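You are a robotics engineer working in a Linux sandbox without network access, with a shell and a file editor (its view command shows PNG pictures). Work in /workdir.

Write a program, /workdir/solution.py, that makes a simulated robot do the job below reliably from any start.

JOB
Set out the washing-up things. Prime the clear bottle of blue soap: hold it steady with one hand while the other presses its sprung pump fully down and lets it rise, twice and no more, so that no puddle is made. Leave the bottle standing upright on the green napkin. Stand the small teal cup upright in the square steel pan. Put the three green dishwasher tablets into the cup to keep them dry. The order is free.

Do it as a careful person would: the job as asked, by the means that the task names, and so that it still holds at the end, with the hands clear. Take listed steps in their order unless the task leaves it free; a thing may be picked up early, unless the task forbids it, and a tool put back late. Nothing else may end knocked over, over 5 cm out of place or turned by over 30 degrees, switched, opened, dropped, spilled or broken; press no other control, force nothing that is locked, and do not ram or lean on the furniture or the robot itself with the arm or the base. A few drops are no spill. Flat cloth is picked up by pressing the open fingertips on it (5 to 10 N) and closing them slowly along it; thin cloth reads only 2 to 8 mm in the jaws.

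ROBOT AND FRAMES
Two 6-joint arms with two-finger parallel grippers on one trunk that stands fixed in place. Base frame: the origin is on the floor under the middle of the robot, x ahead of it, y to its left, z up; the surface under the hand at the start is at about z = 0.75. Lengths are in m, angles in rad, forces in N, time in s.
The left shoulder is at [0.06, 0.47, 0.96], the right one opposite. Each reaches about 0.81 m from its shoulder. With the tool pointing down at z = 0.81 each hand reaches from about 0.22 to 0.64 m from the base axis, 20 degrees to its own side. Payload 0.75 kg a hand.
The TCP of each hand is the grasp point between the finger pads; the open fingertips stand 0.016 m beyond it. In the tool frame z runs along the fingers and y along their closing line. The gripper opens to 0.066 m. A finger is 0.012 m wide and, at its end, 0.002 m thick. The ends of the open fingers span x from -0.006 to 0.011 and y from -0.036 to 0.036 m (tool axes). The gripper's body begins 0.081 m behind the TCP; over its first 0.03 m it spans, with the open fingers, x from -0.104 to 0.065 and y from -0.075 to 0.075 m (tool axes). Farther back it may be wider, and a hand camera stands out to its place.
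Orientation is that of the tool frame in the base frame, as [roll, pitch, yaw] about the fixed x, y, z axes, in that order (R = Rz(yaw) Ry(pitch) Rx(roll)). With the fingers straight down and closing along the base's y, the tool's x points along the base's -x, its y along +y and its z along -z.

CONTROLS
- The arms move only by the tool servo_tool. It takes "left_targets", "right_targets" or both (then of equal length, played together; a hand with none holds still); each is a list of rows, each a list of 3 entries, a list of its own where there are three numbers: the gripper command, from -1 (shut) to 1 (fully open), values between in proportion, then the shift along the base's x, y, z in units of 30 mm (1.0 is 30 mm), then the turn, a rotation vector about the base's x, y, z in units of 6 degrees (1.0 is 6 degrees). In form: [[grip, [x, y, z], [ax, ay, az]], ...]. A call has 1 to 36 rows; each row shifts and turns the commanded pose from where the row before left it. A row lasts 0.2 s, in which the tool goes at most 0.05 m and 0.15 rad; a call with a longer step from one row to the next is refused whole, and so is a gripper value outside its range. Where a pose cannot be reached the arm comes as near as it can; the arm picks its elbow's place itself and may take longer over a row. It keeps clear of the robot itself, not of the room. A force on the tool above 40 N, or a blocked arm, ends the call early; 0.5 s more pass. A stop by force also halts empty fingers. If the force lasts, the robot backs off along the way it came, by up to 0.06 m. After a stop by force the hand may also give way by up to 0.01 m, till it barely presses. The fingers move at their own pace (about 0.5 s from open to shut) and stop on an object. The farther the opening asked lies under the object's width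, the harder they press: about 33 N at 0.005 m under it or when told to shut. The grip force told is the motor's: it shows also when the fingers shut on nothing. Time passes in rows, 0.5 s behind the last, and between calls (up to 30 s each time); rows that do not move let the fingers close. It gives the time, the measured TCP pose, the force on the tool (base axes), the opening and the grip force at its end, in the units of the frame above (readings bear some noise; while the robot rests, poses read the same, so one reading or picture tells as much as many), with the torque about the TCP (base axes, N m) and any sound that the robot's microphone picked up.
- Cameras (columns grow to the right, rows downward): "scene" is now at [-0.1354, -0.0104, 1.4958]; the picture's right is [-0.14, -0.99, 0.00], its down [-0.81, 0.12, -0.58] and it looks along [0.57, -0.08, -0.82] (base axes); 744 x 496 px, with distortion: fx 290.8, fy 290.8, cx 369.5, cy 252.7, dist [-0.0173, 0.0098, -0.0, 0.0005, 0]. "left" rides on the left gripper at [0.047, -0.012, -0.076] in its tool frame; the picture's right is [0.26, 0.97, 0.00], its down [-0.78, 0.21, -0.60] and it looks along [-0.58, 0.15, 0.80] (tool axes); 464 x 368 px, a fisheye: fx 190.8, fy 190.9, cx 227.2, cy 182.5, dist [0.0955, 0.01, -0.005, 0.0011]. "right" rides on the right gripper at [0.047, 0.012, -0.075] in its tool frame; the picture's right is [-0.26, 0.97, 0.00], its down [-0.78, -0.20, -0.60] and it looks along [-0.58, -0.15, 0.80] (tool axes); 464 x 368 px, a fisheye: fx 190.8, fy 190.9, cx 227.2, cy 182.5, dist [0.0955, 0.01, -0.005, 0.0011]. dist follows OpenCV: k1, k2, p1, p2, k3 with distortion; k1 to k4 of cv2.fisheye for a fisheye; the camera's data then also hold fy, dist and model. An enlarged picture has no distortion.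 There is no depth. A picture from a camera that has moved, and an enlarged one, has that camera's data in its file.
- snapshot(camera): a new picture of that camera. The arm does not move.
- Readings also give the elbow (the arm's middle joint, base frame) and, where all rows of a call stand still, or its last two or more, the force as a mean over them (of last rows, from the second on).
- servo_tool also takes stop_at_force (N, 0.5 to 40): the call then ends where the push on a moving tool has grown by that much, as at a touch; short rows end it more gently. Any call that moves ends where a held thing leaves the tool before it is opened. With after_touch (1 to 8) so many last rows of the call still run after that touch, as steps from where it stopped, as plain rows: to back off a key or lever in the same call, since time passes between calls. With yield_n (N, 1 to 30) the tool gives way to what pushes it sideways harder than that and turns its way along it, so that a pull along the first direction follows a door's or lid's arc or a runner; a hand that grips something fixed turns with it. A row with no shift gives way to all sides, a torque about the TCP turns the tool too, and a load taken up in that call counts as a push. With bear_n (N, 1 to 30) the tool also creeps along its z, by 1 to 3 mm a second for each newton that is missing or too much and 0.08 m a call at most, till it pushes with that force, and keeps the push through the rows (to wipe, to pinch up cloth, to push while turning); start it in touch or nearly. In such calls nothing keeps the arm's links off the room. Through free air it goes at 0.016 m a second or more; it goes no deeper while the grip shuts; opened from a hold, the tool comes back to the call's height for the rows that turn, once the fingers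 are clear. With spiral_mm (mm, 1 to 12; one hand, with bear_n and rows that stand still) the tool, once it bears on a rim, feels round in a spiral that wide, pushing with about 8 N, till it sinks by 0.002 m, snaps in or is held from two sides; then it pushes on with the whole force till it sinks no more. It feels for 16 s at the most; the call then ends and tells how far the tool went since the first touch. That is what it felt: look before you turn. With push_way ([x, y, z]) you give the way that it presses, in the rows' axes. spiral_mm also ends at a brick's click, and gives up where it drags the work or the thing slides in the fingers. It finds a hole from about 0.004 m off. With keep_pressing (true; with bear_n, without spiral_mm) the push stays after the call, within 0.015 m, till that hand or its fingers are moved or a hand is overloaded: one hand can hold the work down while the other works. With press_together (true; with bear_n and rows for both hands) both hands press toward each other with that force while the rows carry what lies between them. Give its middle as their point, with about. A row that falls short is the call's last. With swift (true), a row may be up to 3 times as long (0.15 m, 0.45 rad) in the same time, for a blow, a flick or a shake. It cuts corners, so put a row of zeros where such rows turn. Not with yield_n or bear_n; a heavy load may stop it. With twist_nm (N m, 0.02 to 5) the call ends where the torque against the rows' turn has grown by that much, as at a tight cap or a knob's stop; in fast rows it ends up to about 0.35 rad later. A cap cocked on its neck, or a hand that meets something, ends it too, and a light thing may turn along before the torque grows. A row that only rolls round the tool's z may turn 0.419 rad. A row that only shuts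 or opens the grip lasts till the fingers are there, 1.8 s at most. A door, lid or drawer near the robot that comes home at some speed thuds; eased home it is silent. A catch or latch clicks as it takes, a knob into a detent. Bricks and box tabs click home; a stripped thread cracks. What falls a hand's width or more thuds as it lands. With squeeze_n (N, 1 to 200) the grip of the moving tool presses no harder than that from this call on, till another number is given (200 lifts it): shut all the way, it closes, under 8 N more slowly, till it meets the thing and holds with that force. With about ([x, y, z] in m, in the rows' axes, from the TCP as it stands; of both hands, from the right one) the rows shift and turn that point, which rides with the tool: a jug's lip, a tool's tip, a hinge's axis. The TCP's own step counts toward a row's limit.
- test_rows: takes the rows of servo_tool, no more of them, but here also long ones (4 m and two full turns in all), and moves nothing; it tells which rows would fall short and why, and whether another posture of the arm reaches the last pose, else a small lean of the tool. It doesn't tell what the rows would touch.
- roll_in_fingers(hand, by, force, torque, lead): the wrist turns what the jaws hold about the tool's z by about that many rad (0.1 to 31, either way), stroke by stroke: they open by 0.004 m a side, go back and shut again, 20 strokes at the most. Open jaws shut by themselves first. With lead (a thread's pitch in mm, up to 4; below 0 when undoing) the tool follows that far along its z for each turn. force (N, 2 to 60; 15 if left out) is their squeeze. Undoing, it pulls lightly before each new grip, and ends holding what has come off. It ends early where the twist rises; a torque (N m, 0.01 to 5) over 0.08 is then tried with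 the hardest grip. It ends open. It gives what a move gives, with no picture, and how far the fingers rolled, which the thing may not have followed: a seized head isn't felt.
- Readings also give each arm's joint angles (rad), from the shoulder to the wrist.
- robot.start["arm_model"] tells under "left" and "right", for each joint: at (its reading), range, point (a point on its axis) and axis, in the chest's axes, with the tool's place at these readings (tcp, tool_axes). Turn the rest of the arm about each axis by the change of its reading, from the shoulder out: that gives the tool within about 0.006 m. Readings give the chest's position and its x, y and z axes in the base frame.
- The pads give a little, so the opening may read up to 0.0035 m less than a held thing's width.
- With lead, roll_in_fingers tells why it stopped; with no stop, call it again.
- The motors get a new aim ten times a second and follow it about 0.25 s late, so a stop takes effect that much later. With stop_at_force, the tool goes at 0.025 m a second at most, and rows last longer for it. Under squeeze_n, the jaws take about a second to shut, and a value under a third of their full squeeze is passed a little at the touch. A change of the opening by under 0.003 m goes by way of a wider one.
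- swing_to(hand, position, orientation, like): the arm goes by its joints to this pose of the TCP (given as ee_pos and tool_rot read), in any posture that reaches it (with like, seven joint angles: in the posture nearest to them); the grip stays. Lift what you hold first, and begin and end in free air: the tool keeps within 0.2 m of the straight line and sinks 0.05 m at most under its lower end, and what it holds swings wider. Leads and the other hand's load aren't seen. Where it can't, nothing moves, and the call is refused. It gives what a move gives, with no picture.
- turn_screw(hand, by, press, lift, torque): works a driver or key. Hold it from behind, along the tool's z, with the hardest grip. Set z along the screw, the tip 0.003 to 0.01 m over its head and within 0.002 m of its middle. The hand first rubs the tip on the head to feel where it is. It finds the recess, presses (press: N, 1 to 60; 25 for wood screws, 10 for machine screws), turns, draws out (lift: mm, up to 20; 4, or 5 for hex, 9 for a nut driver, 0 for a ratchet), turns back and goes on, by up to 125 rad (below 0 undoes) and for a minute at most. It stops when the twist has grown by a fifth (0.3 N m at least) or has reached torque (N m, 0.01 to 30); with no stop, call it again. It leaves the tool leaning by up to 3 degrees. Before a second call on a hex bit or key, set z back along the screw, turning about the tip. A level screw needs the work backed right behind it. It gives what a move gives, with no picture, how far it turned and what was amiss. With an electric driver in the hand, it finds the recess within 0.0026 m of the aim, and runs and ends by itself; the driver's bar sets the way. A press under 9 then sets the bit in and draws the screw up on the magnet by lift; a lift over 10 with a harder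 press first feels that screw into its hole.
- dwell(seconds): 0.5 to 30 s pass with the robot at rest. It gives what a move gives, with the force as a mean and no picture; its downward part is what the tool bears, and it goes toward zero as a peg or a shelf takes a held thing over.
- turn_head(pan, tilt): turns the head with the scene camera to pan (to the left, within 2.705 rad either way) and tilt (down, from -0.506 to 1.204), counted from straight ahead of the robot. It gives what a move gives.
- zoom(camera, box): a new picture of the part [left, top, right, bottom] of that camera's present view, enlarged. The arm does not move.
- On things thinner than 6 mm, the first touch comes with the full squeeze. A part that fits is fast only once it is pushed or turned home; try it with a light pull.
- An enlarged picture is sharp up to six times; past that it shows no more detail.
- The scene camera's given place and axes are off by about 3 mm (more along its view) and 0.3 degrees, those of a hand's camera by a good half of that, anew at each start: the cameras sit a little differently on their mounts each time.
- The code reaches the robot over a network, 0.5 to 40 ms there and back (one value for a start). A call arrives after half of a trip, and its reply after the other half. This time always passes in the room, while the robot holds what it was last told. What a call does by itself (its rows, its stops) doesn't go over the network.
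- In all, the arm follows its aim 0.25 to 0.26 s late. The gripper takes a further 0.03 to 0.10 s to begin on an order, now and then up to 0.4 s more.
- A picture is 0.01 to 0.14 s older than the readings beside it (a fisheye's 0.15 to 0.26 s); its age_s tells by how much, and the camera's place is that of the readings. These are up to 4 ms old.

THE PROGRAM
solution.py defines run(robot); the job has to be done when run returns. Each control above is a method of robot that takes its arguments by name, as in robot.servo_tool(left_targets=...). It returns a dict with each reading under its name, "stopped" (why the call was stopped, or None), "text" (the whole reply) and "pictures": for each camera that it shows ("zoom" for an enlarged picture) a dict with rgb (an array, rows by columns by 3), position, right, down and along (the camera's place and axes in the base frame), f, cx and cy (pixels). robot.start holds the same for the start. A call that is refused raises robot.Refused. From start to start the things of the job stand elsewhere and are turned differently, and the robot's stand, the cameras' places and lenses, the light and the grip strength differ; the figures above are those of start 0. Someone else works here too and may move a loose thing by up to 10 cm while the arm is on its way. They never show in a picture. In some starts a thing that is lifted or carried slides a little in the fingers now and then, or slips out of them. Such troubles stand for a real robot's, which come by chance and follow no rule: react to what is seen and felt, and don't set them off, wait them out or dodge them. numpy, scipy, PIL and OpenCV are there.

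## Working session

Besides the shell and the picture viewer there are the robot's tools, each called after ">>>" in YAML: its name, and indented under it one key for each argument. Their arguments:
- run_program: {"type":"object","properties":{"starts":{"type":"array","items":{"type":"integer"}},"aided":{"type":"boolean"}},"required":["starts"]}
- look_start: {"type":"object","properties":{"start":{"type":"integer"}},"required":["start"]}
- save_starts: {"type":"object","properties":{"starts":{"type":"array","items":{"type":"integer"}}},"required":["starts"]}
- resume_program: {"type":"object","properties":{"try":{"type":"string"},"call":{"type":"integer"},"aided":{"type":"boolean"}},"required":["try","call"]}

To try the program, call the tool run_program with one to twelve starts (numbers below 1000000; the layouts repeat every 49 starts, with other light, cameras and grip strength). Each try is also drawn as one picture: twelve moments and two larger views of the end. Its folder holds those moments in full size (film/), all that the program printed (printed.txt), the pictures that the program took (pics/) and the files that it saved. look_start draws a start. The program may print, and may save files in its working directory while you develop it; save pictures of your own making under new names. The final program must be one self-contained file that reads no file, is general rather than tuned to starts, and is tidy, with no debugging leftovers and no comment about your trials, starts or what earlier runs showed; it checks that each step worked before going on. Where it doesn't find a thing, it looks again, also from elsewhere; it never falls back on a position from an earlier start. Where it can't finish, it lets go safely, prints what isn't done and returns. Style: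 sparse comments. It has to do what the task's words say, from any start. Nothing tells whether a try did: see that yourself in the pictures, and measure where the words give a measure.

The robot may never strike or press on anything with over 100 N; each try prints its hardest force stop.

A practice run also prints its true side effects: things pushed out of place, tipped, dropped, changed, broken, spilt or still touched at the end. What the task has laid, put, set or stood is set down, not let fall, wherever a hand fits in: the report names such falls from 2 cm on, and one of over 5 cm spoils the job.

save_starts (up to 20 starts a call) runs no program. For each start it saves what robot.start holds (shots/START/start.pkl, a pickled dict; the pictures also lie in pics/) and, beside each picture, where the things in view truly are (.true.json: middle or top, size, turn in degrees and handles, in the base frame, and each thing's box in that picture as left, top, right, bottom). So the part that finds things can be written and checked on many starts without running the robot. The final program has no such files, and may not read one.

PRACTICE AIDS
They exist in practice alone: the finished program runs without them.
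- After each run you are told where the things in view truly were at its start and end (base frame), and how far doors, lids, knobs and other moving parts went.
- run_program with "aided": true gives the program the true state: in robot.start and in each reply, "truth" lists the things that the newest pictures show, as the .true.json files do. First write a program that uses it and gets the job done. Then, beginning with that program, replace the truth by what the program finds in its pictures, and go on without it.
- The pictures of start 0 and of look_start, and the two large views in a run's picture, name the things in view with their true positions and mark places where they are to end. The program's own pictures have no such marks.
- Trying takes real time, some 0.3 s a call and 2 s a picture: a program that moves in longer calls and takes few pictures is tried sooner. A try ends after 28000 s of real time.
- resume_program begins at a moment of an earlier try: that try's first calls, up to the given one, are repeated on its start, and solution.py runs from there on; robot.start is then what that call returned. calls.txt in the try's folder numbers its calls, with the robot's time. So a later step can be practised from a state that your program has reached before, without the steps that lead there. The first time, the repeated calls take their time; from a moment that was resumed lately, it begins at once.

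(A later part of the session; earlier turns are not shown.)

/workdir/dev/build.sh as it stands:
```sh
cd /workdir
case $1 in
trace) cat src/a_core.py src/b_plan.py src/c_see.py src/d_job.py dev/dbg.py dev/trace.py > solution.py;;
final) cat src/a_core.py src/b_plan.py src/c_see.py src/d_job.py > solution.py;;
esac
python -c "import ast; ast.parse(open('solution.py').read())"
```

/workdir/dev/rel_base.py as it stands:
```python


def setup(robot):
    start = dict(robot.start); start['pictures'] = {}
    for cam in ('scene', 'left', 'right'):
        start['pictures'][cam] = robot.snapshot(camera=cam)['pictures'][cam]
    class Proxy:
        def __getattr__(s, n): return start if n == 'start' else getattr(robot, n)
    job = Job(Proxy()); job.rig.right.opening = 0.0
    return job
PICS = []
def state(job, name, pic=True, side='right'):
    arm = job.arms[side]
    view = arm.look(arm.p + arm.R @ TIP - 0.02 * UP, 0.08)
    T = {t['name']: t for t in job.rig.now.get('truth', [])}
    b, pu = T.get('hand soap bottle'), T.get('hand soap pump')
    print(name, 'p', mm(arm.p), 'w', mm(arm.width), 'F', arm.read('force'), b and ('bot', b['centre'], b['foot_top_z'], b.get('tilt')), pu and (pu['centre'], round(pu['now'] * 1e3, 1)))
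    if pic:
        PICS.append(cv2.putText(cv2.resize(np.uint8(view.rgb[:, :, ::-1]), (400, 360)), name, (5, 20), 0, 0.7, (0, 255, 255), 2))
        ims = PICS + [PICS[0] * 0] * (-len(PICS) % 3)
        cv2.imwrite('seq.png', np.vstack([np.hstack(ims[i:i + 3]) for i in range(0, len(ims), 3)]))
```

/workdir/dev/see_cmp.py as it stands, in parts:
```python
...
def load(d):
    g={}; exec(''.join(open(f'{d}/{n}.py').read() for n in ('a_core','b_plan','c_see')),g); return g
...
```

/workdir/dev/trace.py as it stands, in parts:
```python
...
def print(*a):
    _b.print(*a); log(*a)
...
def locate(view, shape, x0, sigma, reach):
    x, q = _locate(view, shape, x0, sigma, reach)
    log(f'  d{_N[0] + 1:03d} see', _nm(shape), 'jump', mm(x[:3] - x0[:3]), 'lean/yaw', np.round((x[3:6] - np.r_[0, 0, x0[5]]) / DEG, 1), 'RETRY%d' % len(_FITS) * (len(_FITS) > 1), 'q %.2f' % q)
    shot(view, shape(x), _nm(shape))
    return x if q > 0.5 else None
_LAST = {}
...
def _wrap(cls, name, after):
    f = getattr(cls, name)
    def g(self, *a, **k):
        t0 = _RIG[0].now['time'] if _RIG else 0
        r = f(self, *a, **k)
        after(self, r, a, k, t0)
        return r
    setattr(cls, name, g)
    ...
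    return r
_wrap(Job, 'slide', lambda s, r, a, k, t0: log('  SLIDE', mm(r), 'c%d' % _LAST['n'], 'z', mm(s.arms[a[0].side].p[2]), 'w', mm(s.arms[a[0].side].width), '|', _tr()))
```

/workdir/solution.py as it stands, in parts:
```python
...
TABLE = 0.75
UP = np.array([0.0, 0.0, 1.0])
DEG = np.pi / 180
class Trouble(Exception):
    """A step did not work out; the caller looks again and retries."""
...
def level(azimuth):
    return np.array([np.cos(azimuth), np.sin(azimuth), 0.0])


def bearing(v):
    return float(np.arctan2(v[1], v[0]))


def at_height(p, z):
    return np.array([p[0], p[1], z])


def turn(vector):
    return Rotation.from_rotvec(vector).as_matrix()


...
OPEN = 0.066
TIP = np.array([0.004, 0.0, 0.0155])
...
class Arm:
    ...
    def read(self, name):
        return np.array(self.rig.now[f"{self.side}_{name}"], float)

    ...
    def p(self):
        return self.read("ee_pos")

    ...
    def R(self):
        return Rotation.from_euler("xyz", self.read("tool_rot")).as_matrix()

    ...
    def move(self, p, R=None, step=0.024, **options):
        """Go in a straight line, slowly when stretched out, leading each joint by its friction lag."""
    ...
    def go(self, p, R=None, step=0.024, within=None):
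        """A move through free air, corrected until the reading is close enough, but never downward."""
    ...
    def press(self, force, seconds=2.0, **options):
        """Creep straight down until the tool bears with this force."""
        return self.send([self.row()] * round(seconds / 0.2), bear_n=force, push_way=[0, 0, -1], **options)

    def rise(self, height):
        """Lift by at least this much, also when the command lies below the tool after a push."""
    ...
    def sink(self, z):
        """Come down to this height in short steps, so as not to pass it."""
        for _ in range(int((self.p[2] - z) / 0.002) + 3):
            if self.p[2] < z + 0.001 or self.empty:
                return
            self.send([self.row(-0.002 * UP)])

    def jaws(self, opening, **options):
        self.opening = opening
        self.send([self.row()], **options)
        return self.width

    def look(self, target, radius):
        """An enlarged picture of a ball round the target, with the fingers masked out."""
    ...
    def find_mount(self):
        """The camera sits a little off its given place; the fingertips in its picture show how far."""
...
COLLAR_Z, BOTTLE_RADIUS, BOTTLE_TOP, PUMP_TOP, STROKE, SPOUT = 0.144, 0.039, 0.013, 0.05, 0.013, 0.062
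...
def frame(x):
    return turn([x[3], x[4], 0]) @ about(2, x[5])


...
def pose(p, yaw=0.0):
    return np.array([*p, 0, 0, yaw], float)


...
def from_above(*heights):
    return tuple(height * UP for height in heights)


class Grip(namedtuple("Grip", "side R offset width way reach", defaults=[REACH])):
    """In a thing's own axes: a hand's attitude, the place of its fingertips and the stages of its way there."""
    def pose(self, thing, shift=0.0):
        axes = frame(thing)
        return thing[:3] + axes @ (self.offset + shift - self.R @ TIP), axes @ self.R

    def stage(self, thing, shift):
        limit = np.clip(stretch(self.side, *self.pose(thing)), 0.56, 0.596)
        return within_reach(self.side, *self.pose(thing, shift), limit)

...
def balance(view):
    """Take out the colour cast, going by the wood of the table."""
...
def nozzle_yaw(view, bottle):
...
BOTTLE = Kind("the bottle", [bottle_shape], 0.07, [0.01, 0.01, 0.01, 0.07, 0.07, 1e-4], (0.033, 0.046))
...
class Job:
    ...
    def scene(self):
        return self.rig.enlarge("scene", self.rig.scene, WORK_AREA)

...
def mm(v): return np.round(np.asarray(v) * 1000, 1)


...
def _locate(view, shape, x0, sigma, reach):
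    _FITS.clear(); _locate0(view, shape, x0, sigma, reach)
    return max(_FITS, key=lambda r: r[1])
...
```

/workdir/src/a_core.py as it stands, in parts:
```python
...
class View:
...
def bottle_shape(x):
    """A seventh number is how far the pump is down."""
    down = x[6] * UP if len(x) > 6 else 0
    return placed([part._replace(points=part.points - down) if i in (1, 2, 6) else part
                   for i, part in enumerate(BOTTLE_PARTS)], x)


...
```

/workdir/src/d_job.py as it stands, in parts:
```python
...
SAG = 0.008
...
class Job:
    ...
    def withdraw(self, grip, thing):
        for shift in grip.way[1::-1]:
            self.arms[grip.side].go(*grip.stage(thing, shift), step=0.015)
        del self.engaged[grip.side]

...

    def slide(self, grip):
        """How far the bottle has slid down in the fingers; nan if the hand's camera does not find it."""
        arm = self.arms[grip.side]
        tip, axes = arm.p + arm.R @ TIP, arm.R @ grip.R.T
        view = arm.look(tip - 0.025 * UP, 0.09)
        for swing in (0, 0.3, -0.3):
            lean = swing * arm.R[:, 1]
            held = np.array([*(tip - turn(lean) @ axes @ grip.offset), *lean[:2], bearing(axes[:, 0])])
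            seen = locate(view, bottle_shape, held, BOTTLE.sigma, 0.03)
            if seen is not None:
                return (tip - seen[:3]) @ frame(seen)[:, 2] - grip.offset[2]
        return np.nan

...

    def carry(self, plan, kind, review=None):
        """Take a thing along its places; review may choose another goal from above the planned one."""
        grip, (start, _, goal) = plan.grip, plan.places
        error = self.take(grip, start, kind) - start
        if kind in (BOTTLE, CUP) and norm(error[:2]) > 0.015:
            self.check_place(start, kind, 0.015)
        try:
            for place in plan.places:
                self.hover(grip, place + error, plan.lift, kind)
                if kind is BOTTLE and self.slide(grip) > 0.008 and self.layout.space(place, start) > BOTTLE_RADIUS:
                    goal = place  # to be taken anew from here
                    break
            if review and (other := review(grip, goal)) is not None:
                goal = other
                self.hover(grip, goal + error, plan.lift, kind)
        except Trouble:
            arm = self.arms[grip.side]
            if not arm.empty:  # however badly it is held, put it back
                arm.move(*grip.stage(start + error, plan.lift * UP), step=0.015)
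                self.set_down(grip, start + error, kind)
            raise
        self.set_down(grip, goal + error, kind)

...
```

```bash
cd /workdir && cat dev/trace.py | head -80; sed -n 105,135p runs/085_start4040/calls.txt | cut -c1-200; python - <<'E'
import json,glob
f=sorted(glob.glob('shots/*/pics/*scene*.true.json'))[0]
for t in json.load(open(f)):
    if isinstance(t,dict) and 'soap' in t.get('name',''): print(t)
E
```

```text
# ---- dev only: trace to a file
import builtins as _b
_LOG = open('trace.txt', 'w')
def log(*a):
    _b.print(*a, file=_LOG, flush=True)
def print(*a):
    _b.print(*a); log(*a)
def _nm(shape): return getattr(shape, '__name__', None) and shape.__name__[:3] or 'box' + shape.args[1][:1]
_locate0 = locate
_fit = fit
_FITS = []
def fit(*a, **k):
    r = _fit(*a, **k); _FITS.append(r); return r
def _locate(view, shape, x0, sigma, reach):
    _FITS.clear(); _locate0(view, shape, x0, sigma, reach)
    return max(_FITS, key=lambda r: r[1])
_RIG = []
def locate(view, shape, x0, sigma, reach):
    x, q = _locate(view, shape, x0, sigma, reach)
    log(f'  d{_N[0] + 1:03d} see', _nm(shape), 'jump', mm(x[:3] - x0[:3]), 'lean/yaw', np.round((x[3:6] - np.r_[0, 0, x0[5]]) / DEG, 1), 'RETRY%d' % len(_FITS) * (len(_FITS) > 1), 'q %.2f' % q)
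    shot(view, shape(x), _nm(shape))
    return x if q > 0.5 else None
_LAST = {}
def _tr(full=False):
    out = []
    for t in _RIG[0].now.get('truth', []):
        s = None
        if t['name'] in ('hand soap bottle', 'brush cup', 'dishwasher tablet', 'cake pan', 'bunch of keys'):
            s = t['name'].split()[-1][:3] + ' %.0f %.0f %.0f t%s' % (t['centre'][0] * 1e3, t['centre'][1] * 1e3, t['foot_top_z'][0] * 1e3, t.get('tilt'))
        if t['name'] == 'hand soap pump': s = 'pump %.1f' % abs(t['now'] * 1e3)
        if t['name'] == 'green napkin': s = 'nap %.0f %.0f %.2f' % (t['centre'][0] * 1e3, t['centre'][1] * 1e3, t['lies_open'])
        if s: out.append(s)
    new = [s for s in out if full or s not in _LAST.get('all', [])]
    _LAST['all'] = (out + _LAST.get('all', []))[:60]
    return '; '.join(new)
def _wrap(cls, name, after):
    f = getattr(cls, name)
    def g(self, *a, **k):
        t0 = _RIG[0].now['time'] if _RIG else 0
        r = f(self, *a, **k)
        after(self, r, a, k, t0)
        return r
    setattr(cls, name, g)
_wrap(Rig, '__init__', lambda s, r, a, k, t0: _RIG.append(s))
def _call(s, r, a, k, t0):
    _LAST['n'] = _LAST.get('n', 0) + 1
    if r.get('stopped'): print('STOP call', _LAST['n'], r['stopped'][:70])
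    for arm in (s.left, s.right):
        if 'left_force' in r and norm(arm.read('force')) > 33: log('   HIGHF', a[0], 'c%d' % _LAST['n'], arm.side, arm.read('force'), 'stretch %.3f' % stretch(arm.side, arm.p, arm.R))
    snd = [l for l in r.get('text', '').splitlines() if 'thud' in l or 'heard' in l or 'sound' in l.lower()]
    if snd: log('   SOUND call', _LAST['n'], snd)
_wrap(Rig, 'call', _call)
for _n in ('press', 'rise', 'jaws'):
    _wrap(Arm, _n, lambda s, r, a, k, t0, _n=_n: log(f' {s.side[0]} {_n}{np.round(a, 3).tolist()} c{_LAST["n"]} p', mm(s.p), 'w', mm(s.width), 'g', s.read('gripper_force'), 'F', s.read('force'), '|', _tr()))
_wrap(Arm, 'go', lambda s, r, a, k, t0: log(f' {s.side[0]} go c{_LAST["n"]} off', mm(s.p - a[0]), 'w', mm(s.width), '|', _tr()))
_wrap(Job, 'hover', lambda s, r, a, k, t0: log('  HOVER off', mm(s.arms[a[0].side].p - a[0].stage(a[1], a[2] * UP)[0]), 'stretch %.3f' % stretch(a[0].side, s.arms[a[0].side].p, s.arms[a[0].side].R), 'dt %.1f' % (s.rig.now['time'] - t0)))
_wrap(Job, 'pump', lambda s, r, a, k, t0: log('  pump depth', mm(r[6]), 'tips', mm((a[0].p + a[0].R @ TIP - r[:3]) @ frame(r) @ about(2, bearing(a[0].R[:, 2]) - r[5])), 'Fh', a[0].read('force'), _tr()))
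def _final(s, r, a, k, t0):
    grip, kind = a[0], a[2]; arm = s.arms[grip.side]
    x, q = _locate(arm.look(r[:3], kind.radius + 0.012), kind.shapes[0], r[:6], kind.sigma, 0.012)
    log('  FINAL', kind.name[4:7], 'err', mm((arm.p - grip.pose(x)[0]) @ about(2, bearing(arm.R[:, 1]) - np.pi / 2)), 'q %.2f' % q, 'pitch %.0f' % np.degrees(np.arcsin(-arm.R[2, 2])), 'stretch %.3f' % stretch(arm.side, arm.p, arm.R))
_wrap(Job, 'home_in', _final)
def _inhand(s, r, a, k, t0):
    grip, place, lift, kind = a; arm = s.arms[grip.side]
    if kind is BOTTLE: return
    F = arm.R @ grip.R.T
    yaw = bearing(F[:, 0]); lean = turn_of(F @ about(2, -yaw))
    x0 = np.r_[arm.p + arm.R @ TIP - F @ grip.offset, lean[:2], yaw]
    view = arm.look(x0[:3], kind.radius + 0.012)
    x, q = _locate(view, kind.shapes[0], x0, kind.sigma, 0.012)
    shot(view, kind.shapes[0](x), 'inhand')
    log(f'  d{_N[0]:03d} INHAND', kind.name[4:7], mm(x[:3] - x0[:3]), 'lean', np.round((x[3:5] - x0[3:5]) / DEG, 1), 'q %.2f' % q, _tr())
_wrap(Job, 'hover', _inhand)
_read_layout = read_layout
def read_layout(view, n):
    _N[0] += 1
    _pk.dump((_RIG[0].now['pictures']['zoom'], _RIG[0].now.get('truth', [])), open(f's{_N[0]:03d}.pkl', 'wb'))
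    L = _read_layout(view, n)
105 121.0 s servo_tool
106 121.0 s zoom
107 123.5 s servo_tool
108 123.5 s zoom
109 125.8 s servo_tool
110 125.8 s zoom
111 126.2 s zoom
112 127.3 s servo_tool
113 128.1 s servo_tool
114 128.8 s servo_tool
115 129.7 s servo_tool
116 131.0 s servo_tool
117 132.5 s servo_tool
118 132.5 s zoom
119 136.2 s servo_tool
120 139.3 s servo_tool
121 140.2 s servo_tool
122 141.4 s servo_tool
123 142.1 s servo_tool
124 143.5 s servo_tool
125 143.6 s zoom
126 147.0 s servo_tool
127 150.1 s servo_tool
128 151.1 s servo_tool
129 152.2 s servo_tool
130 152.9 s servo_tool
131 154.3 s servo_tool
132 154.4 s zoom
133 158.1 s servo_tool
134 161.2 s servo_tool
135 162.1 s servo_tool
```

```bash
cd /workdir && cat >> dev/rel_base.py <<'E'


def bed(job, side='right'):
    arm = job.arms[side]
    arm.find_mount() if arm.width > 0.055 and False else None
    arm.look(arm.p + arm.R @ TIP - 0.02 * UP, 0.08)
    T = {t['name']: t for t in job.rig.now.get('truth', [])}
    b = T['hand soap bottle']
    if VERBOSE: print(b, T.get('hand soap pump'))
    view = job.scene(); balance(view)
    yaw = YAW if YAW is not None else nozzle_yaw(view, pose([*b['centre'][:2], TABLE + COLLAR_Z]))
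    place = pose([*b['centre'][:2], TABLE + COLLAR_Z], yaw)
    pitch = np.arcsin(-arm.R[2, 2]); R = frame(place).T @ arm.R
    height = BOTTLE_TOP + 0.005 + 0.005 * abs(np.cos(pitch))
    grip = Grip(side, R, height * UP + (0.033 - height) / np.tan(pitch) * level(bearing(R[:, 2])), 0.06, from_above(0.085, 0.05, 0.025, 0.01))
    place[:2] += (arm.p - grip.pose(place)[0])[:2]
    job.engaged[side] = (grip, place)
    print('yaw', yaw / DEG, 'pitch', pitch / DEG)
    return grip, place
VERBOSE, YAW = True, None
def measure(job, grip, name):
    arm = job.arms[grip.side]
    tip, axes = arm.p + arm.R @ TIP, arm.R @ grip.R.T
    view = arm.look(tip - 0.025 * UP, 0.09)
    T = {t['name']: t for t in job.rig.now.get('truth', [])}
    b = T.get('hand soap bottle')
    out = []
    side = np.cross(arm.R[:, 1], UP)
    for lean in (0 * UP, 0.17 * side, -0.17 * side):
        held = np.array([*(tip - turn(lean) @ axes @ grip.offset), *lean[:2], bearing(axes[:, 0])])
        x, q = _locate(view, bottle_shape, held, BOTTLE.sigma, 0.03)
        head = x[:3] + 0.035 * frame(x)[:, 2]
        out.append('q%.2f aside %.1f slide %.1f lean %.1f/%.1f' % (q, (head - tip) @ arm.R[:, 1] * 1e3, ((tip - x[:3]) @ frame(x)[:, 2] - grip.offset[2]) * 1e3, np.r_[x[3:5], 0] @ side / DEG, np.r_[x[3:5], 0] @ arm.R[:, 1] / DEG))
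    print(name, 'p', mm(arm.p), 'w', mm(arm.width), b and (mm(np.array(b['centre'][:2])), b['foot_top_z'][0], b.get('tilt')), ' | '.join(out))
E
cat > dev/x1.py <<'E'

def run(robot):
    job = setup(robot); arm = job.rig.right; arm.opening = 0.06
    grip, place = bed(job)
    print(arm.R[:, 1])
    measure(job, grip, 'open')
    for i in range(4):
        arm.sink(arm.p[2] - 0.0025); measure(job, grip, 'sink%d' % i)
    state(job, 'low')
E
sh dev/build.sh trace && cat dev/rel_base.py dev/x1.py >> solution.py
```

```text
(no output)
```

>>> resume_program:
  try: "085_start4040"
  call: 115
  aided: true

```text
start 4040: the program ran to its end; ended at 149 s after 24 calls; force stops 0; side effects: hand soap is still touched; picture: runs/088_start4040/film.png
truly, at the start (base frame, m): hand soap bottle middle [0.543, 0.01, 0.828], turned -5.0 degrees; hand soap pump middle [0.543, 0.006, 0.928], slid to -0.0 (shut 0.0, open 0.013); green napkin middle [0.52, -0.21, 0.75], its own corners [[0.647, -0.041, 0.75], [0.35, -0.083, 0.75], [0.392, -0.38, 0.75], [0.689, -0.338, 0.75]], 100% lying open; brush cup middle [0.4, 0.3, 0.788], turned 180.0 degrees; cakepan top [0.55, 0.19, 0.754], turned 180.0 degrees; dishwasher tablet middle [0.417, 0.158, 0.758], turned 67.0 degrees; dishwasher tablet middle [0.314, 0.154, 0.758], turned 38.0 degrees; dishwasher tablet middle [0.321, 0.076, 0.758], turned -99.0 degrees; bunch of keys middle [0.4, -0.23, 0.754], turned -150.0 degrees; cake pan middle [0.55, 0.19, 0.772], turned 180.0 degrees
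truly, at the end (base frame, m): hand soap bottle middle [0.519, -0.2, 0.83], turned 19.0 degrees; hand soap pump middle [0.517, -0.205, 0.93], slid to -0.0 (shut 0.0, open 0.013); green napkin middle [0.513, -0.211, 0.75], its own corners [[0.638, -0.058, 0.75], [0.364, -0.082, 0.75], [0.393, -0.379, 0.75], [0.677, -0.322, 0.75]], 90% lying open; brush cup middle [0.4, 0.3, 0.788], turned 180.0 degrees; cakepan top [0.55, 0.19, 0.754], turned 180.0 degrees; dishwasher tablet middle [0.417, 0.158, 0.758], turned 67.0 degrees; dishwasher tablet middle [0.314, 0.154, 0.758], turned 38.0 degrees; dishwasher tablet middle [0.321, 0.076, 0.758], turned -99.0 degrees; bunch of keys middle [0.408, -0.232, 0.754], turned -153.0 degrees; cork coaster middle [0.8, -0.17, 0.753], turned 180.0 degrees; orange middle [0.784, 0.021, 0.793], turned -180.0 degrees; fruit bowl middle [0.82, 0.01, 0.788], turned 180.0 degrees; apple middle [0.856, 0.003, 0.793], turned 178.0 degrees; cake pan middle [0.55, 0.19, 0.772], turned 180.0 degrees; fork middle [0.93, -0.23, 0.756], turned 0.0 degrees
truly, parts that move: hand soap pump slides from 0 (shut) to 13 (open) mm: -0 at the start, -0 to -0 on the way, -0 at the end
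{'name': 'hand soap bottle', 'centre': [0.505, -0.206, 0.831], 'size': [0.078, 0.078, 0.157], 'yaw': 19.0, 'tilt': 4, 'foot_top_z': [0.749, 0.913]} {'name': 'hand soap pump', 'centre': [0.512, -0.211, 0.93], 'handles': [[0.512, -0.207, 0.946]], 'moves': 'slides', 'axis': [-0.06, 0.01, -1.0], 'now': -0.0, 'shut_open': [0.0, 0.013]}
yaw 159.0 pitch 65.70215902262329
[-1. -0. -0.]
open p [ 517.4 -208.   923.9] w 60.2 (array([ 505., -206.]), 0.749, 4) q0.75 aside 8.5 slide 1.0 lean 2.8/4.3 | q0.39 aside 6.9 slide 1.0 lean 5.3/2.3 | q0.28 aside 14.2 slide -4.6 lean -7.9/0.7
sink0 p [ 517.6 -207.7  922.3] w 60.2 (array([ 505., -206.]), 0.749, 4) q0.72 aside 8.8 slide -0.1 lean 2.7/4.4 | q0.22 aside 2.9 slide 28.4 lean 8.8/2.1 | q0.25 aside 14.8 slide -4.8 lean -7.9/0.4
sink1 p [ 517.8 -206.7  920.4] w 60.5 (array([ 507., -206.]), 0.75, 2) q0.72 aside 9.1 slide -1.8 lean 1.1/4.5 | q0.23 aside 9.9 slide -4.8 lean 12.2/3.1 | q0.26 aside 18.5 slide 16.1 lean -6.7/-0.4
sink2 p [ 517.6 -204.   918.7] w 60.5 (array([ 510., -204.]), 0.75, 0) q0.49 aside 9.2 slide -2.7 lean 0.1/4.3 | q0.20 aside -11.8 slide -24.3 lean 10.8/-0.1 | q0.28 aside 19.6 slide 21.0 lean -8.7/-0.9
sink3 p [ 521.5 -202.8  919.2] w 59.8 (array([ 519., -200.]), 0.75, 2) q0.33 aside 8.0 slide 15.9 lean -1.0/2.8 | q0.23 aside 7.6 slide -3.8 lean 9.5/1.7 | q0.37 aside 9.2 slide 13.9 lean -4.9/1.3
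low p [ 521.5 -202.8  919.2] w 59.8 F [ 3.3  1.5 16.1] ('bot', [0.519, -0.2, 0.83], [0.75, 0.91], 2) ([0.517, -0.205, 0.93], -0.0)
```

```bash
cd /workdir && cp -r src dev/src_ctx10_before && python - <<'E'
s=open('src/d_job.py').read()
old=s[s.index('    def slide(self, grip):'):s.index('    def carry(self, plan')]
new='''    def slip(self, grip):
        """How far the fingertips are off their place on the bottle, in its axes; nan if the camera does not find it."""
        arm = self.arms[grip.side]
        tip, axes = arm.p + arm.R @ TIP, arm.R @ grip.R.T
        view = arm.look(tip - 0.025 * UP, 0.09)
        for swing, sway in ((0, 0), (0.3, 0), (-0.3, 0), (0, 0.18), (0, -0.18)):
            lean = swing * arm.R[:, 1] + sway * np.cross(arm.R[:, 1], UP)
            held = np.array([*(tip - turn(lean) @ axes @ grip.offset), *lean[:2], bearing(axes[:, 0])])
            seen = locate(view, bottle_shape, held, BOTTLE.sigma, 0.03)
            if seen is not None:
                return (tip - seen[:3]) @ frame(seen) - grip.offset
        return np.full(3, np.nan)

    def lower(self, grip, place, kind):
        """Bring a thing down to its place. If it slips out first, the fingers go no lower."""
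        arm = self.arms[grip.side]
        slip = self.slip(grip)[2] if kind is BOTTLE else np.nan
        if np.isfinite(slip):  # by the measured height, as a push could work the pump or ruck the napkin
            p, R = grip.pose(place, (slip + SAG) * UP)
            if arm.p[2] > p[2] + 0.006:
                arm.move(p + 0.006 * UP, R, step=0.01)
            arm.sink(p[2])
        elif not arm.empty:
            arm.move(*grip.pose(place, 0.008 * UP), step=0.01)
            if not arm.empty:
                arm.press(2, 2.6)

    def unhook(self, grip):
        """The bottle's head can stay caught on one open finger: go that way and down until it stands free."""
        arm = self.arms[grip.side]
        for _ in range(8):
            slip = self.slip(grip)
            aside = slip @ grip.R[:, 1]
            if not abs(aside) > 0.006:
                return
            arm.move(arm.p - aside * arm.R[:, 1] - np.clip(slip[2] + 0.003, 0, 0.003) * UP, step=0.006)

    def free_bottle(self, grip, place):
        """Let go and rise; the jaws then feel whether the bottle has come along. Gives its place."""
        arm = self.arms[grip.side]
        for _ in range(5):
            arm.jaws(OPEN)
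            self.unhook(grip)
            place = place + pose(at_height(arm.p - grip.pose(place)[0], 0))
            arm.go(*grip.stage(place, grip.way[1]), step=0.015, within=0.008)
            if arm.jaws(0.0) < 0.01:
                return place
            self.lower(grip, place, BOTTLE)
        raise Trouble("the bottle stays in the fingers")

    def set_down(self, grip, place, kind):
        arm = self.arms[grip.side]
        self.lower(grip, place, kind)
        if kind is BOTTLE:
            place = self.free_bottle(grip, place)
        else:
            arm.jaws(grip.width)
            arm.rise(0.008)
        self.withdraw(grip, place)

'''
s=s.replace(old,new).replace("self.slide(grip) > 0.008 and","self.slip(grip)[2] > 0.008 and")
open('src/d_job.py','w').write(s)
t=open('dev/trace.py').read()
t=t.replace("_wrap(Job, 'slide',","_wrap(Job, 'slip',")
open('dev/trace.py','w').write(t)
t=open('dev/rel_base.py').read()
t=t.replace("yaw = YAW if YAW is not None else nozzle_yaw(view, pose([*b['centre'][:2], TABLE + COLLAR_Z]))","yaw = (b['yaw'] - 90) * DEG").replace("    view = job.scene(); balance(view)\n","").replace("VERBOSE, YAW = True, None","VERBOSE = False")
open('dev/rel_base.py','w').write(t)
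E
cat > dev/x1.py <<'E'

def run(robot):
    job = setup(robot); arm = job.rig.right; arm.opening = 0.06 if arm.width > 0.05 else 0.0
    grip, place = bed(job)
    if arm.p[2] > 0.935:
        arm.jaws(0.0); place[2] = TABLE + COLLAR_Z; job.lower(grip, place, BOTTLE)
    place = job.free_bottle(grip, place)
    job.withdraw(grip, place)
    state(job, 'end')
    print(''.join(l for l in open('trace.txt').readlines() if 'SLIDE' in l or 'see' in l or 'jaws' in l)[:5000])
E
sh dev/build.sh trace && cat dev/rel_base.py dev/x1.py >> solution.py
```

```text
(no output)
```

>>> resume_program:
  try: "085_start4040"
  call: 115
  aided: true

```text
start 4040: the program ran to its end; ended at 142 s after 15 calls; force stops 0; side effects: none; picture: runs/089_start4040/film.png
truly, at the start (base frame, m): hand soap bottle middle [0.543, 0.01, 0.828], turned -5.0 degrees; hand soap pump middle [0.543, 0.006, 0.928], slid to -0.0 (shut 0.0, open 0.013); green napkin middle [0.52, -0.21, 0.75], its own corners [[0.647, -0.041, 0.75], [0.35, -0.083, 0.75], [0.392, -0.38, 0.75], [0.689, -0.338, 0.75]], 100% lying open; brush cup middle [0.4, 0.3, 0.788], turned 180.0 degrees; cakepan top [0.55, 0.19, 0.754], turned 180.0 degrees; dishwasher tablet middle [0.417, 0.158, 0.758], turned 67.0 degrees; dishwasher tablet middle [0.314, 0.154, 0.758], turned 38.0 degrees; dishwasher tablet middle [0.321, 0.076, 0.758], turned -99.0 degrees; bunch of keys middle [0.4, -0.23, 0.754], turned -150.0 degrees; cake pan middle [0.55, 0.19, 0.772], turned 180.0 degrees
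truly, at the end (base frame, m): hand soap bottle middle [0.495, -0.205, 0.829], turned 17.0 degrees; hand soap pump middle [0.496, -0.209, 0.929], slid to -0.0 (shut 0.0, open 0.013); green napkin middle [0.519, -0.21, 0.75], its own corners [[0.647, -0.041, 0.75], [0.351, -0.083, 0.75], [0.392, -0.379, 0.75], [0.689, -0.338, 0.75]], 100% lying open; brush cup middle [0.4, 0.3, 0.788], turned 180.0 degrees; cakepan top [0.55, 0.19, 0.754], turned 180.0 degrees; dishwasher tablet middle [0.417, 0.158, 0.758], turned 67.0 degrees; dishwasher tablet middle [0.314, 0.154, 0.758], turned 38.0 degrees; dishwasher tablet middle [0.321, 0.076, 0.758], turned -99.0 degrees; bunch of keys middle [0.4, -0.23, 0.754], turned -150.0 degrees; cork coaster middle [0.8, -0.17, 0.753], turned 180.0 degrees; orange middle [0.784, 0.021, 0.793], turned -180.0 degrees
truly, parts that move: hand soap pump slides from 0 (shut) to 13 (open) mm: -0 at the start, -0 to -0 on the way, -0 at the end
yaw -71.0 pitch 65.70215902262329
end p [ 495.3 -208.4 1015. ] w 0.0 F [-0.9  0.6 -8.7] ('bot', [0.495, -0.205, 0.829], [0.75, 0.907], 0) ([0.496, -0.209, 0.929], -0.0)
 r jaws[0.066] c2 p [ 517.  -207.8  923.4] w 65.9 g 0.0 F [-15.6  -6.5  -2.4] | bot 503 -206 750 t3; pump 0.0; nap 519 -210 1.00; cup 400 300 750 t0; tab 417 158 750 t0; tab 314 154 750 t0; tab 321 76 750 t0; key 400 -230 748 t4; pan 550 190 750 t0
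  d001 see bot jump [-13.   -0.3  -0.4] lean/yaw [-4.4  2.7  0. ]  q 0.82
  SLIDE [ 5.2 10.9  1.4] c3 z 923.4 w 65.9 | 
  d002 see bot jump [-10.8   0.1   4.1] lean/yaw [-4.2 -1.9 -0. ] RETRY2 q 0.78
  SLIDE [ 5.3 10.3 -4. ] c5 z 918.1 w 65.9 | bot 498 -205 750 t1
  d003 see bot jump [-12.8  19.3  -0.4] lean/yaw [1.6 1.9 0. ] RETRY11 q 0.31
  d004 see bot jump [-7.1  7.6 -4.2] lean/yaw [-13.3  -0.5   0. ] RETRY11 q 0.26
  d005 see bot jump [ -5.1  -2.9 -10.5] lean/yaw [15.5 -2.1 -0. ] RETRY11 q 0.24
  d006 see bot jump [-2.9  1.1  5. ] lean/yaw [1.7 9.4 0. ] RETRY11 q 0.21
  d007 see bot jump [-8.8  0.7  9.1] lean/yaw [ 1.1 -7.4  0. ] RETRY11 q 0.36
  SLIDE [nan nan nan] c7 z 918.1 w 65.9 | bot 493 -205 750 t3
 r jaws[0.0] c9 p [ 494.5 -207.7  978.2] w 0.0 g 25.7 F [10.9  3.4 -2.1] |
```

```bash
cd /workdir && ls runs/089_start4040/ runs/089_start4040/pics; cat dev/dbg.py | head -40; python - <<'E'
import cv2,glob,numpy as np
fs=sorted(glob.glob('runs/089_start4040/d00[123]*'))
ims=[cv2.resize(cv2.imread(f),(600,520)) for f in fs]
cv2.imwrite('/tmp/a.png',np.hstack(ims))
E
```

```text
runs/089_start4040/:
calls.txt
d001_bot.jpg
d002_bot.jpg
d003_bot.jpg
d004_bot.jpg
d005_bot.jpg
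d006_bot.jpg
d007_bot.jpg
film
film.png
pics
printed.txt
seq.png
solution.py
trace.txt

runs/089_start4040/pics:
137_scene.json
137_scene.png
138_left.json
138_left.png
139_right.json
139_right.png
140_zoom.json
140_zoom.png
142_zoom.json
142_zoom.png
144_zoom.json
144_zoom.png
146_zoom.json
146_zoom.png
152_zoom.json
152_zoom.png


# ---- dev only
import pickle as _pk
np.set_printoptions(precision=1, suppress=True, linewidth=200)
_N = [0]
def shot(view, parts, name):
    im = np.ascontiguousarray(view.rgb[:, :, ::-1]).astype(np.uint8)
    for part in parts:
        hull = cv2.convexHull(view.project(part.points).astype(np.float32))[:, 0]
        cv2.polylines(im, [np.round(hull * 16).astype(np.int32)], True, (0, 0, 255) if part.feature else (0, 255, 255), 1, cv2.LINE_AA, 4)
    _N[0] += 1
    cv2.imwrite(f'd{_N[0]:03d}_{name}.jpg', im)
def truth(rig, name):
    return [t for t in rig.now.get('truth', []) if t['name'] == name]
def mm(v): return np.round(np.asarray(v) * 1000, 1)
```

View /tmp/a.png

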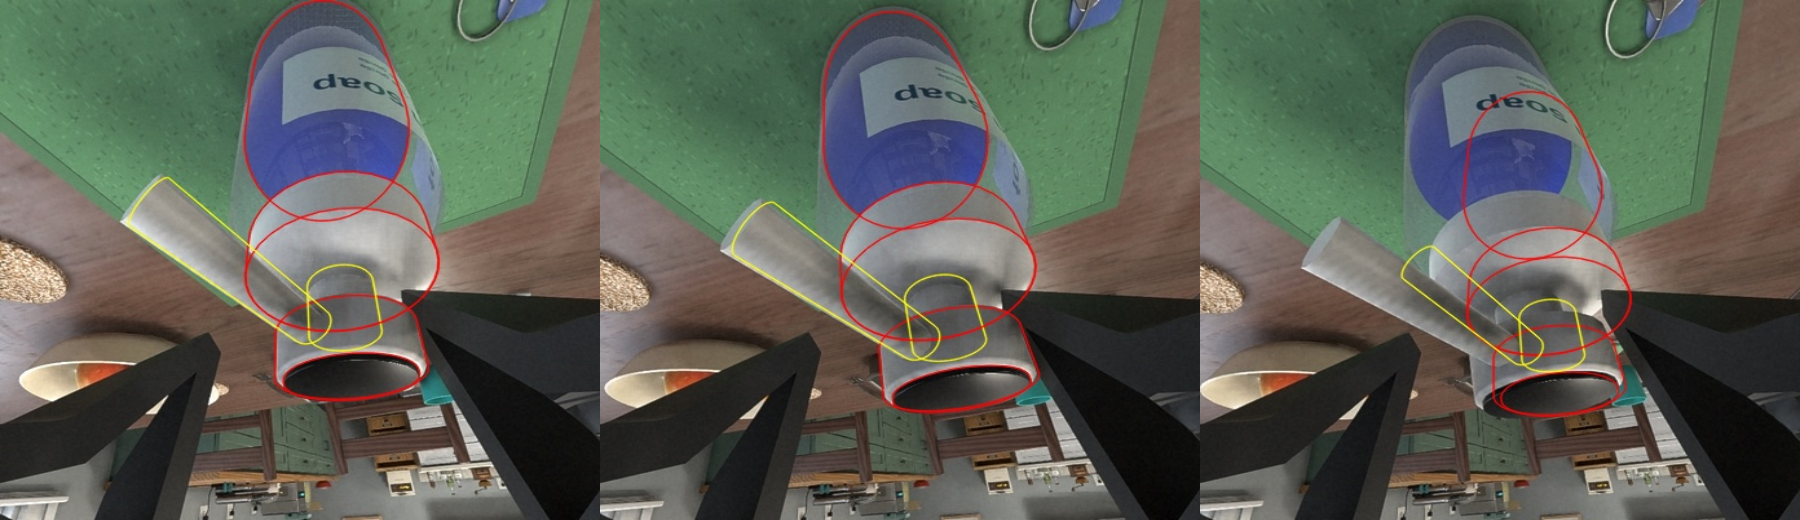

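```bash
cd /workdir && cat runs/089_start4040/pics/146_zoom.json | head -40; grep -h SLIDE runs/079_start310[0-9]/trace.txt runs/079*/trace.txt | head -12; ls -d runs/08[1-9]* | head -40; ls runs/079_start3122/pics | head
```

```text
{"position": [0.48, -0.2828, 0.966], "right": [-0.973, 0.2193, 0.071], "down": [0.1664, 0.4549, 0.8748], "along": [0.1596, 0.8631, -0.4792], "f": 229.1, "cx": 240.6, "cy": 329.6, "age_s": 0.194}  SLIDE -4.3 c21 z 956.5 w 37.8 | 
  SLIDE -3.0 c23 z 964.0 w 37.8 | 
  SLIDE -3.0 c25 z 962.6 w 37.8 | 
  SLIDE -3.0 c26 z 962.6 w 37.8 | 
  SLIDE -3.5 c111 z 951.6 w 38.1 | 
  SLIDE -2.6 c114 z 951.9 w 38.1 | 
  SLIDE -3.5 c116 z 953.8 w 38.1 | 
  SLIDE -3.4 c117 z 953.8 w 38.1 | 
  SLIDE -3.4 c21 z 957.5 w 37.7 | 
  SLIDE -3.1 c23 z 965.0 w 37.7 | 
  SLIDE -2.3 c25 z 963.2 w 37.7 | 
  SLIDE -1.8 c26 z 963.2 w 37.7 | 
runs/081_start4020
runs/082_start4020
runs/083_start4020
runs/084_start4020
runs/085_start4020
runs/085_start4030
runs/085_start4031
runs/085_start4032
runs/085_start4033
runs/085_start4034
runs/085_start4035
runs/085_start4036
runs/085_start4037
runs/085_start4038
runs/085_start4039
runs/085_start4040
runs/086_start4040
runs/087_start4040
runs/088_start4040
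runs/089_start4040
000_left.json
000_left.png
000_right.json
000_right.png
000_scene.json
000_scene.png
003_zoom.json
003_zoom.png
004_zoom.json
004_zoom.pnggrep: runs/079_start310[0-9]/trace.txt: No such file or directory
```

```bash
cd /workdir && cat > dev/t_slip.py <<'E'
import sys, glob, json, re, numpy as np, cv2
src = ''.join(open(f'src/{n}.py').read() for n in ('a_core', 'b_plan', 'c_see', 'd_job'))
exec(src)
np.set_printoptions(precision=1, suppress=True, linewidth=200)
def load(f):
    d = json.load(open(f + '.json')); d['rgb'] = cv2.imread(f + '.png')[:, :, ::-1]; return d
def top_shape(x):
    parts = bottle_shape(x); parts[3] = parts[3]._replace(feature=None); return parts
def cases():
    for d in sorted(glob.glob('runs/079_*')):
        for l in open(d + '/trace.txt'):
            m = re.match(r'  SLIDE (\S+) c(\d+)', l)
            if m: yield d, int(m.group(2)), float(m.group(1))
import pickle
def prep(d, n, side=None, width=0.038):
    pic = load(f'{d}/pics/{n:03d}_zoom')
    best = None
    for s in ([side] if side else ('left', 'right')):
        view = View(pic)
        cam = {'left': ([0.047, -0.012, -0.076], [[0.26, 0.97, 0], [-0.78, 0.21, -0.60], [-0.58, 0.15, 0.80]]), 'right': ([0.047, 0.012, -0.075], [[-0.26, 0.97, 0], [-0.78, -0.2, -0.60], [-0.58, -0.15, 0.80]])}[s]
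        return view, cam
print(len(list(cases())))
d, n, s = next(cases()); print(d, n, open(f'{d}/pics/{n:03d}_zoom.json').read(), open(f'{d}/pics/000_right.json').read())
E
python dev/t_slip.py
```

```text
112Traceback (most recent call last):
  File "/workdir/dev/t_slip.py", line 23, in <module>
    d, n, s = next(cases()); print(d, n, open(f'{d}/pics/{n:03d}_zoom.json').read(), open(f'{d}/pics/000_right.json').read())
                                         ~~~~^^^^^^^^^^^^^^^^^^^^^^^^^^^^^^^
FileNotFoundError: [Errno 2] No such file or directory: 'runs/079_start3122/pics/021_zoom.json'
```

```bash
cd /workdir && cat >> dev/trace.py <<'E'
def _dump_slip(s, r, a, k, t0):
    arm = s.arms[a[0].side]
    _pk.dump(dict(pic=s.rig.now['pictures']['zoom'], p=arm.p, R=arm.R, width=arm.width, mount=arm.mount, grip=tuple(a[0]), truth=s.rig.now.get('truth', []), result=r), open('slip%03d.pkl' % _LAST['n'], 'wb'))
_wrap(Job, 'slip', _dump_slip)
E
sh dev/build.sh trace && cat dev/rel_base.py dev/x1.py >> solution.py; sed -i "s/ or 'see' in l / /" solution.py
```

```text
(no output)
```

>>> resume_program:
  try: "085_start4040"
  call: 114
  aided: true

```text
start 4040: the program ran to its end; ended at 135 s after 11 calls; force stops 0; side effects: none; picture: runs/090_start4040/film.png
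truly, at the start (base frame, m): hand soap bottle middle [0.543, 0.01, 0.828], turned -5.0 degrees; hand soap pump middle [0.543, 0.006, 0.928], slid to -0.0 (shut 0.0, open 0.013); green napkin middle [0.52, -0.21, 0.75], its own corners [[0.647, -0.041, 0.75], [0.35, -0.083, 0.75], [0.392, -0.38, 0.75], [0.689, -0.338, 0.75]], 100% lying open; brush cup middle [0.4, 0.3, 0.788], turned 180.0 degrees; cakepan top [0.55, 0.19, 0.754], turned 180.0 degrees; dishwasher tablet middle [0.417, 0.158, 0.758], turned 67.0 degrees; dishwasher tablet middle [0.314, 0.154, 0.758], turned 38.0 degrees; dishwasher tablet middle [0.321, 0.076, 0.758], turned -99.0 degrees; bunch of keys middle [0.4, -0.23, 0.754], turned -150.0 degrees; cake pan middle [0.55, 0.19, 0.772], turned 180.0 degrees
truly, at the end (base frame, m): hand soap bottle middle [0.514, -0.207, 0.829], turned 16.0 degrees; hand soap pump middle [0.516, -0.211, 0.929], slid to -0.0 (shut 0.0, open 0.013); green napkin middle [0.519, -0.211, 0.75], its own corners [[0.647, -0.042, 0.75], [0.351, -0.083, 0.75], [0.392, -0.379, 0.75], [0.689, -0.338, 0.75]], 100% lying open; brush cup middle [0.4, 0.3, 0.788], turned 180.0 degrees; cakepan top [0.55, 0.19, 0.754], turned 180.0 degrees; dishwasher tablet middle [0.417, 0.158, 0.758], turned 67.0 degrees; dishwasher tablet middle [0.314, 0.154, 0.758], turned 38.0 degrees; dishwasher tablet middle [0.321, 0.076, 0.758], turned -99.0 degrees; bunch of keys middle [0.4, -0.23, 0.754], turned -150.0 degrees; cork coaster middle [0.8, -0.17, 0.753], turned 180.0 degrees; orange middle [0.784, 0.021, 0.793], turned -180.0 degrees; fruit bowl middle [0.82, 0.01, 0.788], turned 180.0 degrees
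truly, parts that move: hand soap pump slides from 0 (shut) to 13 (open) mm: -0 at the start, -0 to -0 on the way, -0 at the end
yaw -79.0 pitch 65.70215902262329
end p [ 517.7 -207.8 1017.1] w 0.0 F [-0.5  1.8 -8.7] ('bot', [0.514, -0.207, 0.829], [0.75, 0.907], 0) ([0.516, -0.211, 0.929], -0.0)
 r jaws[0.066] c2 p [ 517.5 -208.6  924.2] w 65.9 g 0.1 F [-5.1 -3.2  1.7] | bot 514 -207 750 t0; pump 0.0; nap 519 -211 1.00; cup 400 300 750 t0; tab 417 158 750 t0; tab 314 154 750 t0; tab 321 76 750 t0; key 400 -230 748 t4; pan 550 190 750 t0
  SLIDE [2.5 4.4 2.4] c3 z 924.2 w 65.9 | 
 r jaws[0.0] c5 p [ 518.9 -207.5  974. ] w 0.0 g 24.7 F [ 9.3  4.4 -3.3] |
```

>>> resume_program:
  try: "085_start4040"
  call: 116
  aided: true

```text
start 4040: the program ran to its end; ended at 159 s after 27 calls; force stops 0; side effects: hand soap bottle was let fall 2 cm into its place; picture: runs/091_start4040/film.png
truly, at the start (base frame, m): hand soap bottle middle [0.543, 0.01, 0.828], turned -5.0 degrees; hand soap pump middle [0.543, 0.006, 0.928], slid to -0.0 (shut 0.0, open 0.013); green napkin middle [0.52, -0.21, 0.75], its own corners [[0.647, -0.041, 0.75], [0.35, -0.083, 0.75], [0.392, -0.38, 0.75], [0.689, -0.338, 0.75]], 100% lying open; brush cup middle [0.4, 0.3, 0.788], turned 180.0 degrees; cakepan top [0.55, 0.19, 0.754], turned 180.0 degrees; dishwasher tablet middle [0.417, 0.158, 0.758], turned 67.0 degrees; dishwasher tablet middle [0.314, 0.154, 0.758], turned 38.0 degrees; dishwasher tablet middle [0.321, 0.076, 0.758], turned -99.0 degrees; bunch of keys middle [0.4, -0.23, 0.754], turned -150.0 degrees; cake pan middle [0.55, 0.19, 0.772], turned 180.0 degrees
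truly, at the end (base frame, m): hand soap bottle middle [0.469, -0.194, 0.829], turned 21.0 degrees; hand soap pump middle [0.471, -0.198, 0.929], slid to -0.0 (shut 0.0, open 0.013); green napkin middle [0.52, -0.211, 0.75], its own corners [[0.648, -0.041, 0.75], [0.351, -0.083, 0.75], [0.392, -0.379, 0.75], [0.689, -0.338, 0.75]], 100% lying open; brush cup middle [0.4, 0.3, 0.788], turned 180.0 degrees; cakepan top [0.55, 0.19, 0.754], turned 180.0 degrees; dishwasher tablet middle [0.417, 0.158, 0.758], turned 67.0 degrees; dishwasher tablet middle [0.314, 0.154, 0.758], turned 38.0 degrees; dishwasher tablet middle [0.321, 0.076, 0.758], turned -99.0 degrees; bunch of keys middle [0.4, -0.23, 0.754], turned -150.0 degrees; cork coaster middle [0.8, -0.17, 0.753], turned 180.0 degrees; orange middle [0.784, 0.021, 0.793], turned -180.0 degrees
truly, parts that move: hand soap pump slides from 0 (shut) to 13 (open) mm: -0 at the start, -0 to -0 on the way, -0 at the end
yaw -68.0 pitch 65.61224520848909
end p [ 492.3 -201.9 1013.7] w 0.0 F [ 0.6 -0.3 -8.1] ('bot', [0.469, -0.194, 0.829], [0.75, 0.907], 0) ([0.471, -0.198, 0.929], -0.0)
 r jaws[0.0] c2 p [ 521.2 -203.2  969.6] w 39.7 g 33.0 F [ 4.   1.  -4.2] | bot 507 -199 791 t9; pump 0.0; nap 519 -210 1.00; cup 400 300 750 t0; tab 417 158 750 t0; tab 314 154 750 t0; tab 321 76 750 t0; key 400 -230 748 t4
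  SLIDE [1.9 0.  2.1] c3 z 969.6 w 39.7 | 
 r jaws[0.066] c14 p [ 519.4 -202.4  941.8] w 65.6 g 0.0 F [1.2 0.  3. ] | bot 504 -199 767 t3; pan 550 190 750 t0
  SLIDE [ 6.8 11.3  8.4] c15 z 941.8 w 65.6 | bot 505 -199 768 t3
  SLIDE [ 7.1 11.3  6.7] c17 z 934.8 w 65.9 | bot 460 -193 750 t22
  SLIDE [nan nan nan] c19 z 932.4 w 65.9 | bot 467 -196 752 t10
 r jaws[0.0] c21 p [ 494.1 -200.9  988.8] w 0.0 g 23.9 F [ 3.4  1.7 -5.9] |
```

>>> resume_program:
  try: "072_start3100"
  call: 41
  aided: true

```text
start 3100: the program ran to its end; ended at 57 s after 16 calls; force stops 0; side effects: hand soap bottle was let fall 5 cm into its place; picture: runs/092_start3100/film.png
truly, at the start (base frame, m): hand soap bottle middle [0.5, 0.0, 0.828], turned 180.0 degrees; hand soap pump middle [0.5, 0.004, 0.928], slid to -0.0 (shut 0.0, open 0.013); green napkin middle [0.57, -0.21, 0.75], its own corners [[0.697, -0.041, 0.75], [0.4, -0.083, 0.75], [0.442, -0.38, 0.75], [0.739, -0.338, 0.75]], 100% lying open; brush cup middle [0.45, 0.3, 0.788], turned 180.0 degrees; cakepan top [0.6, 0.19, 0.754], turned 180.0 degrees; dishwasher tablet middle [0.419, 0.112, 0.758], turned 170.0 degrees; dishwasher tablet middle [0.318, 0.052, 0.758], turned 35.0 degrees; dishwasher tablet middle [0.353, 0.116, 0.758], turned 93.0 degrees; bunch of keys middle [0.45, -0.23, 0.754], turned -150.0 degrees
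truly, at the end (base frame, m): hand soap bottle middle [0.637, -0.245, 0.829], turned 158.0 degrees; hand soap pump middle [0.639, -0.242, 0.929], slid to -0.0 (shut 0.0, open 0.013); green napkin middle [0.565, -0.225, 0.751], its own corners [[0.686, -0.073, 0.75], [0.415, -0.085, 0.75], [0.433, -0.381, 0.75], [0.73, -0.349, 0.75]], 95% lying open; brush cup middle [0.45, 0.3, 0.788], turned 180.0 degrees; cakepan top [0.6, 0.19, 0.754], turned 180.0 degrees; dishwasher tablet middle [0.419, 0.112, 0.758], turned 170.0 degrees; dishwasher tablet middle [0.318, 0.052, 0.758], turned 35.0 degrees; dishwasher tablet middle [0.353, 0.116, 0.758], turned 93.0 degrees; bunch of keys middle [0.451, -0.234, 0.754], turned -151.0 degrees; cork coaster middle [0.85, -0.17, 0.753], turned 180.0 degrees; orange middle [0.834, 0.021, 0.793], turned -180.0 degrees; fruit bowl middle [0.87, 0.01, 0.788], turned 180.0 degrees
truly, parts that move: hand soap pump slides from 0 (shut) to 13 (open) mm: -0 at the start, -0 to 0.1 on the way, -0 at the end
yaw 71.0 pitch 41.26490132010439
end p [ 567.9 -205.3 1015.4] w 0.0 F [-1.6 -0.1 -9.4] ('bot', [0.637, -0.245, 0.829], [0.75, 0.907], 0) ([0.639, -0.242, 0.929], -0.0)
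 r jaws[0.0] c2 p [ 569.3 -205.1  972.8] w 40.6 g 33.3 F [ 5.3  0.3 -5.5] | bot 599 -212 787 t17; pump 0.0; nap 565 -225 0.96; cup 450 300 750 t0; tab 419 112 750 t0; tab 318 52 750 t0; tab 353 116 750 t0; key 451 -234 748 t4
  SLIDE [nan nan nan] c3 z 972.8 w 40.6 | 
 r jaws[0.066] c6 p [ 567.7 -205.5  944.2] w 65.5 g 0.0 F [ 5.1 -0.6  3.3] | bot 605 -214 760 t14
  SLIDE [nan nan nan] c7 z 944.2 w 65.5 | bot 605 -214 761 t14
 r jaws[0.0] c10 p [ 568.8 -203.8  989.4] w 0.0 g 25.9 F [-3.6 -0.8 -8.2] | bot 637 -245 750 t0; nap 565 -225 0.95
```

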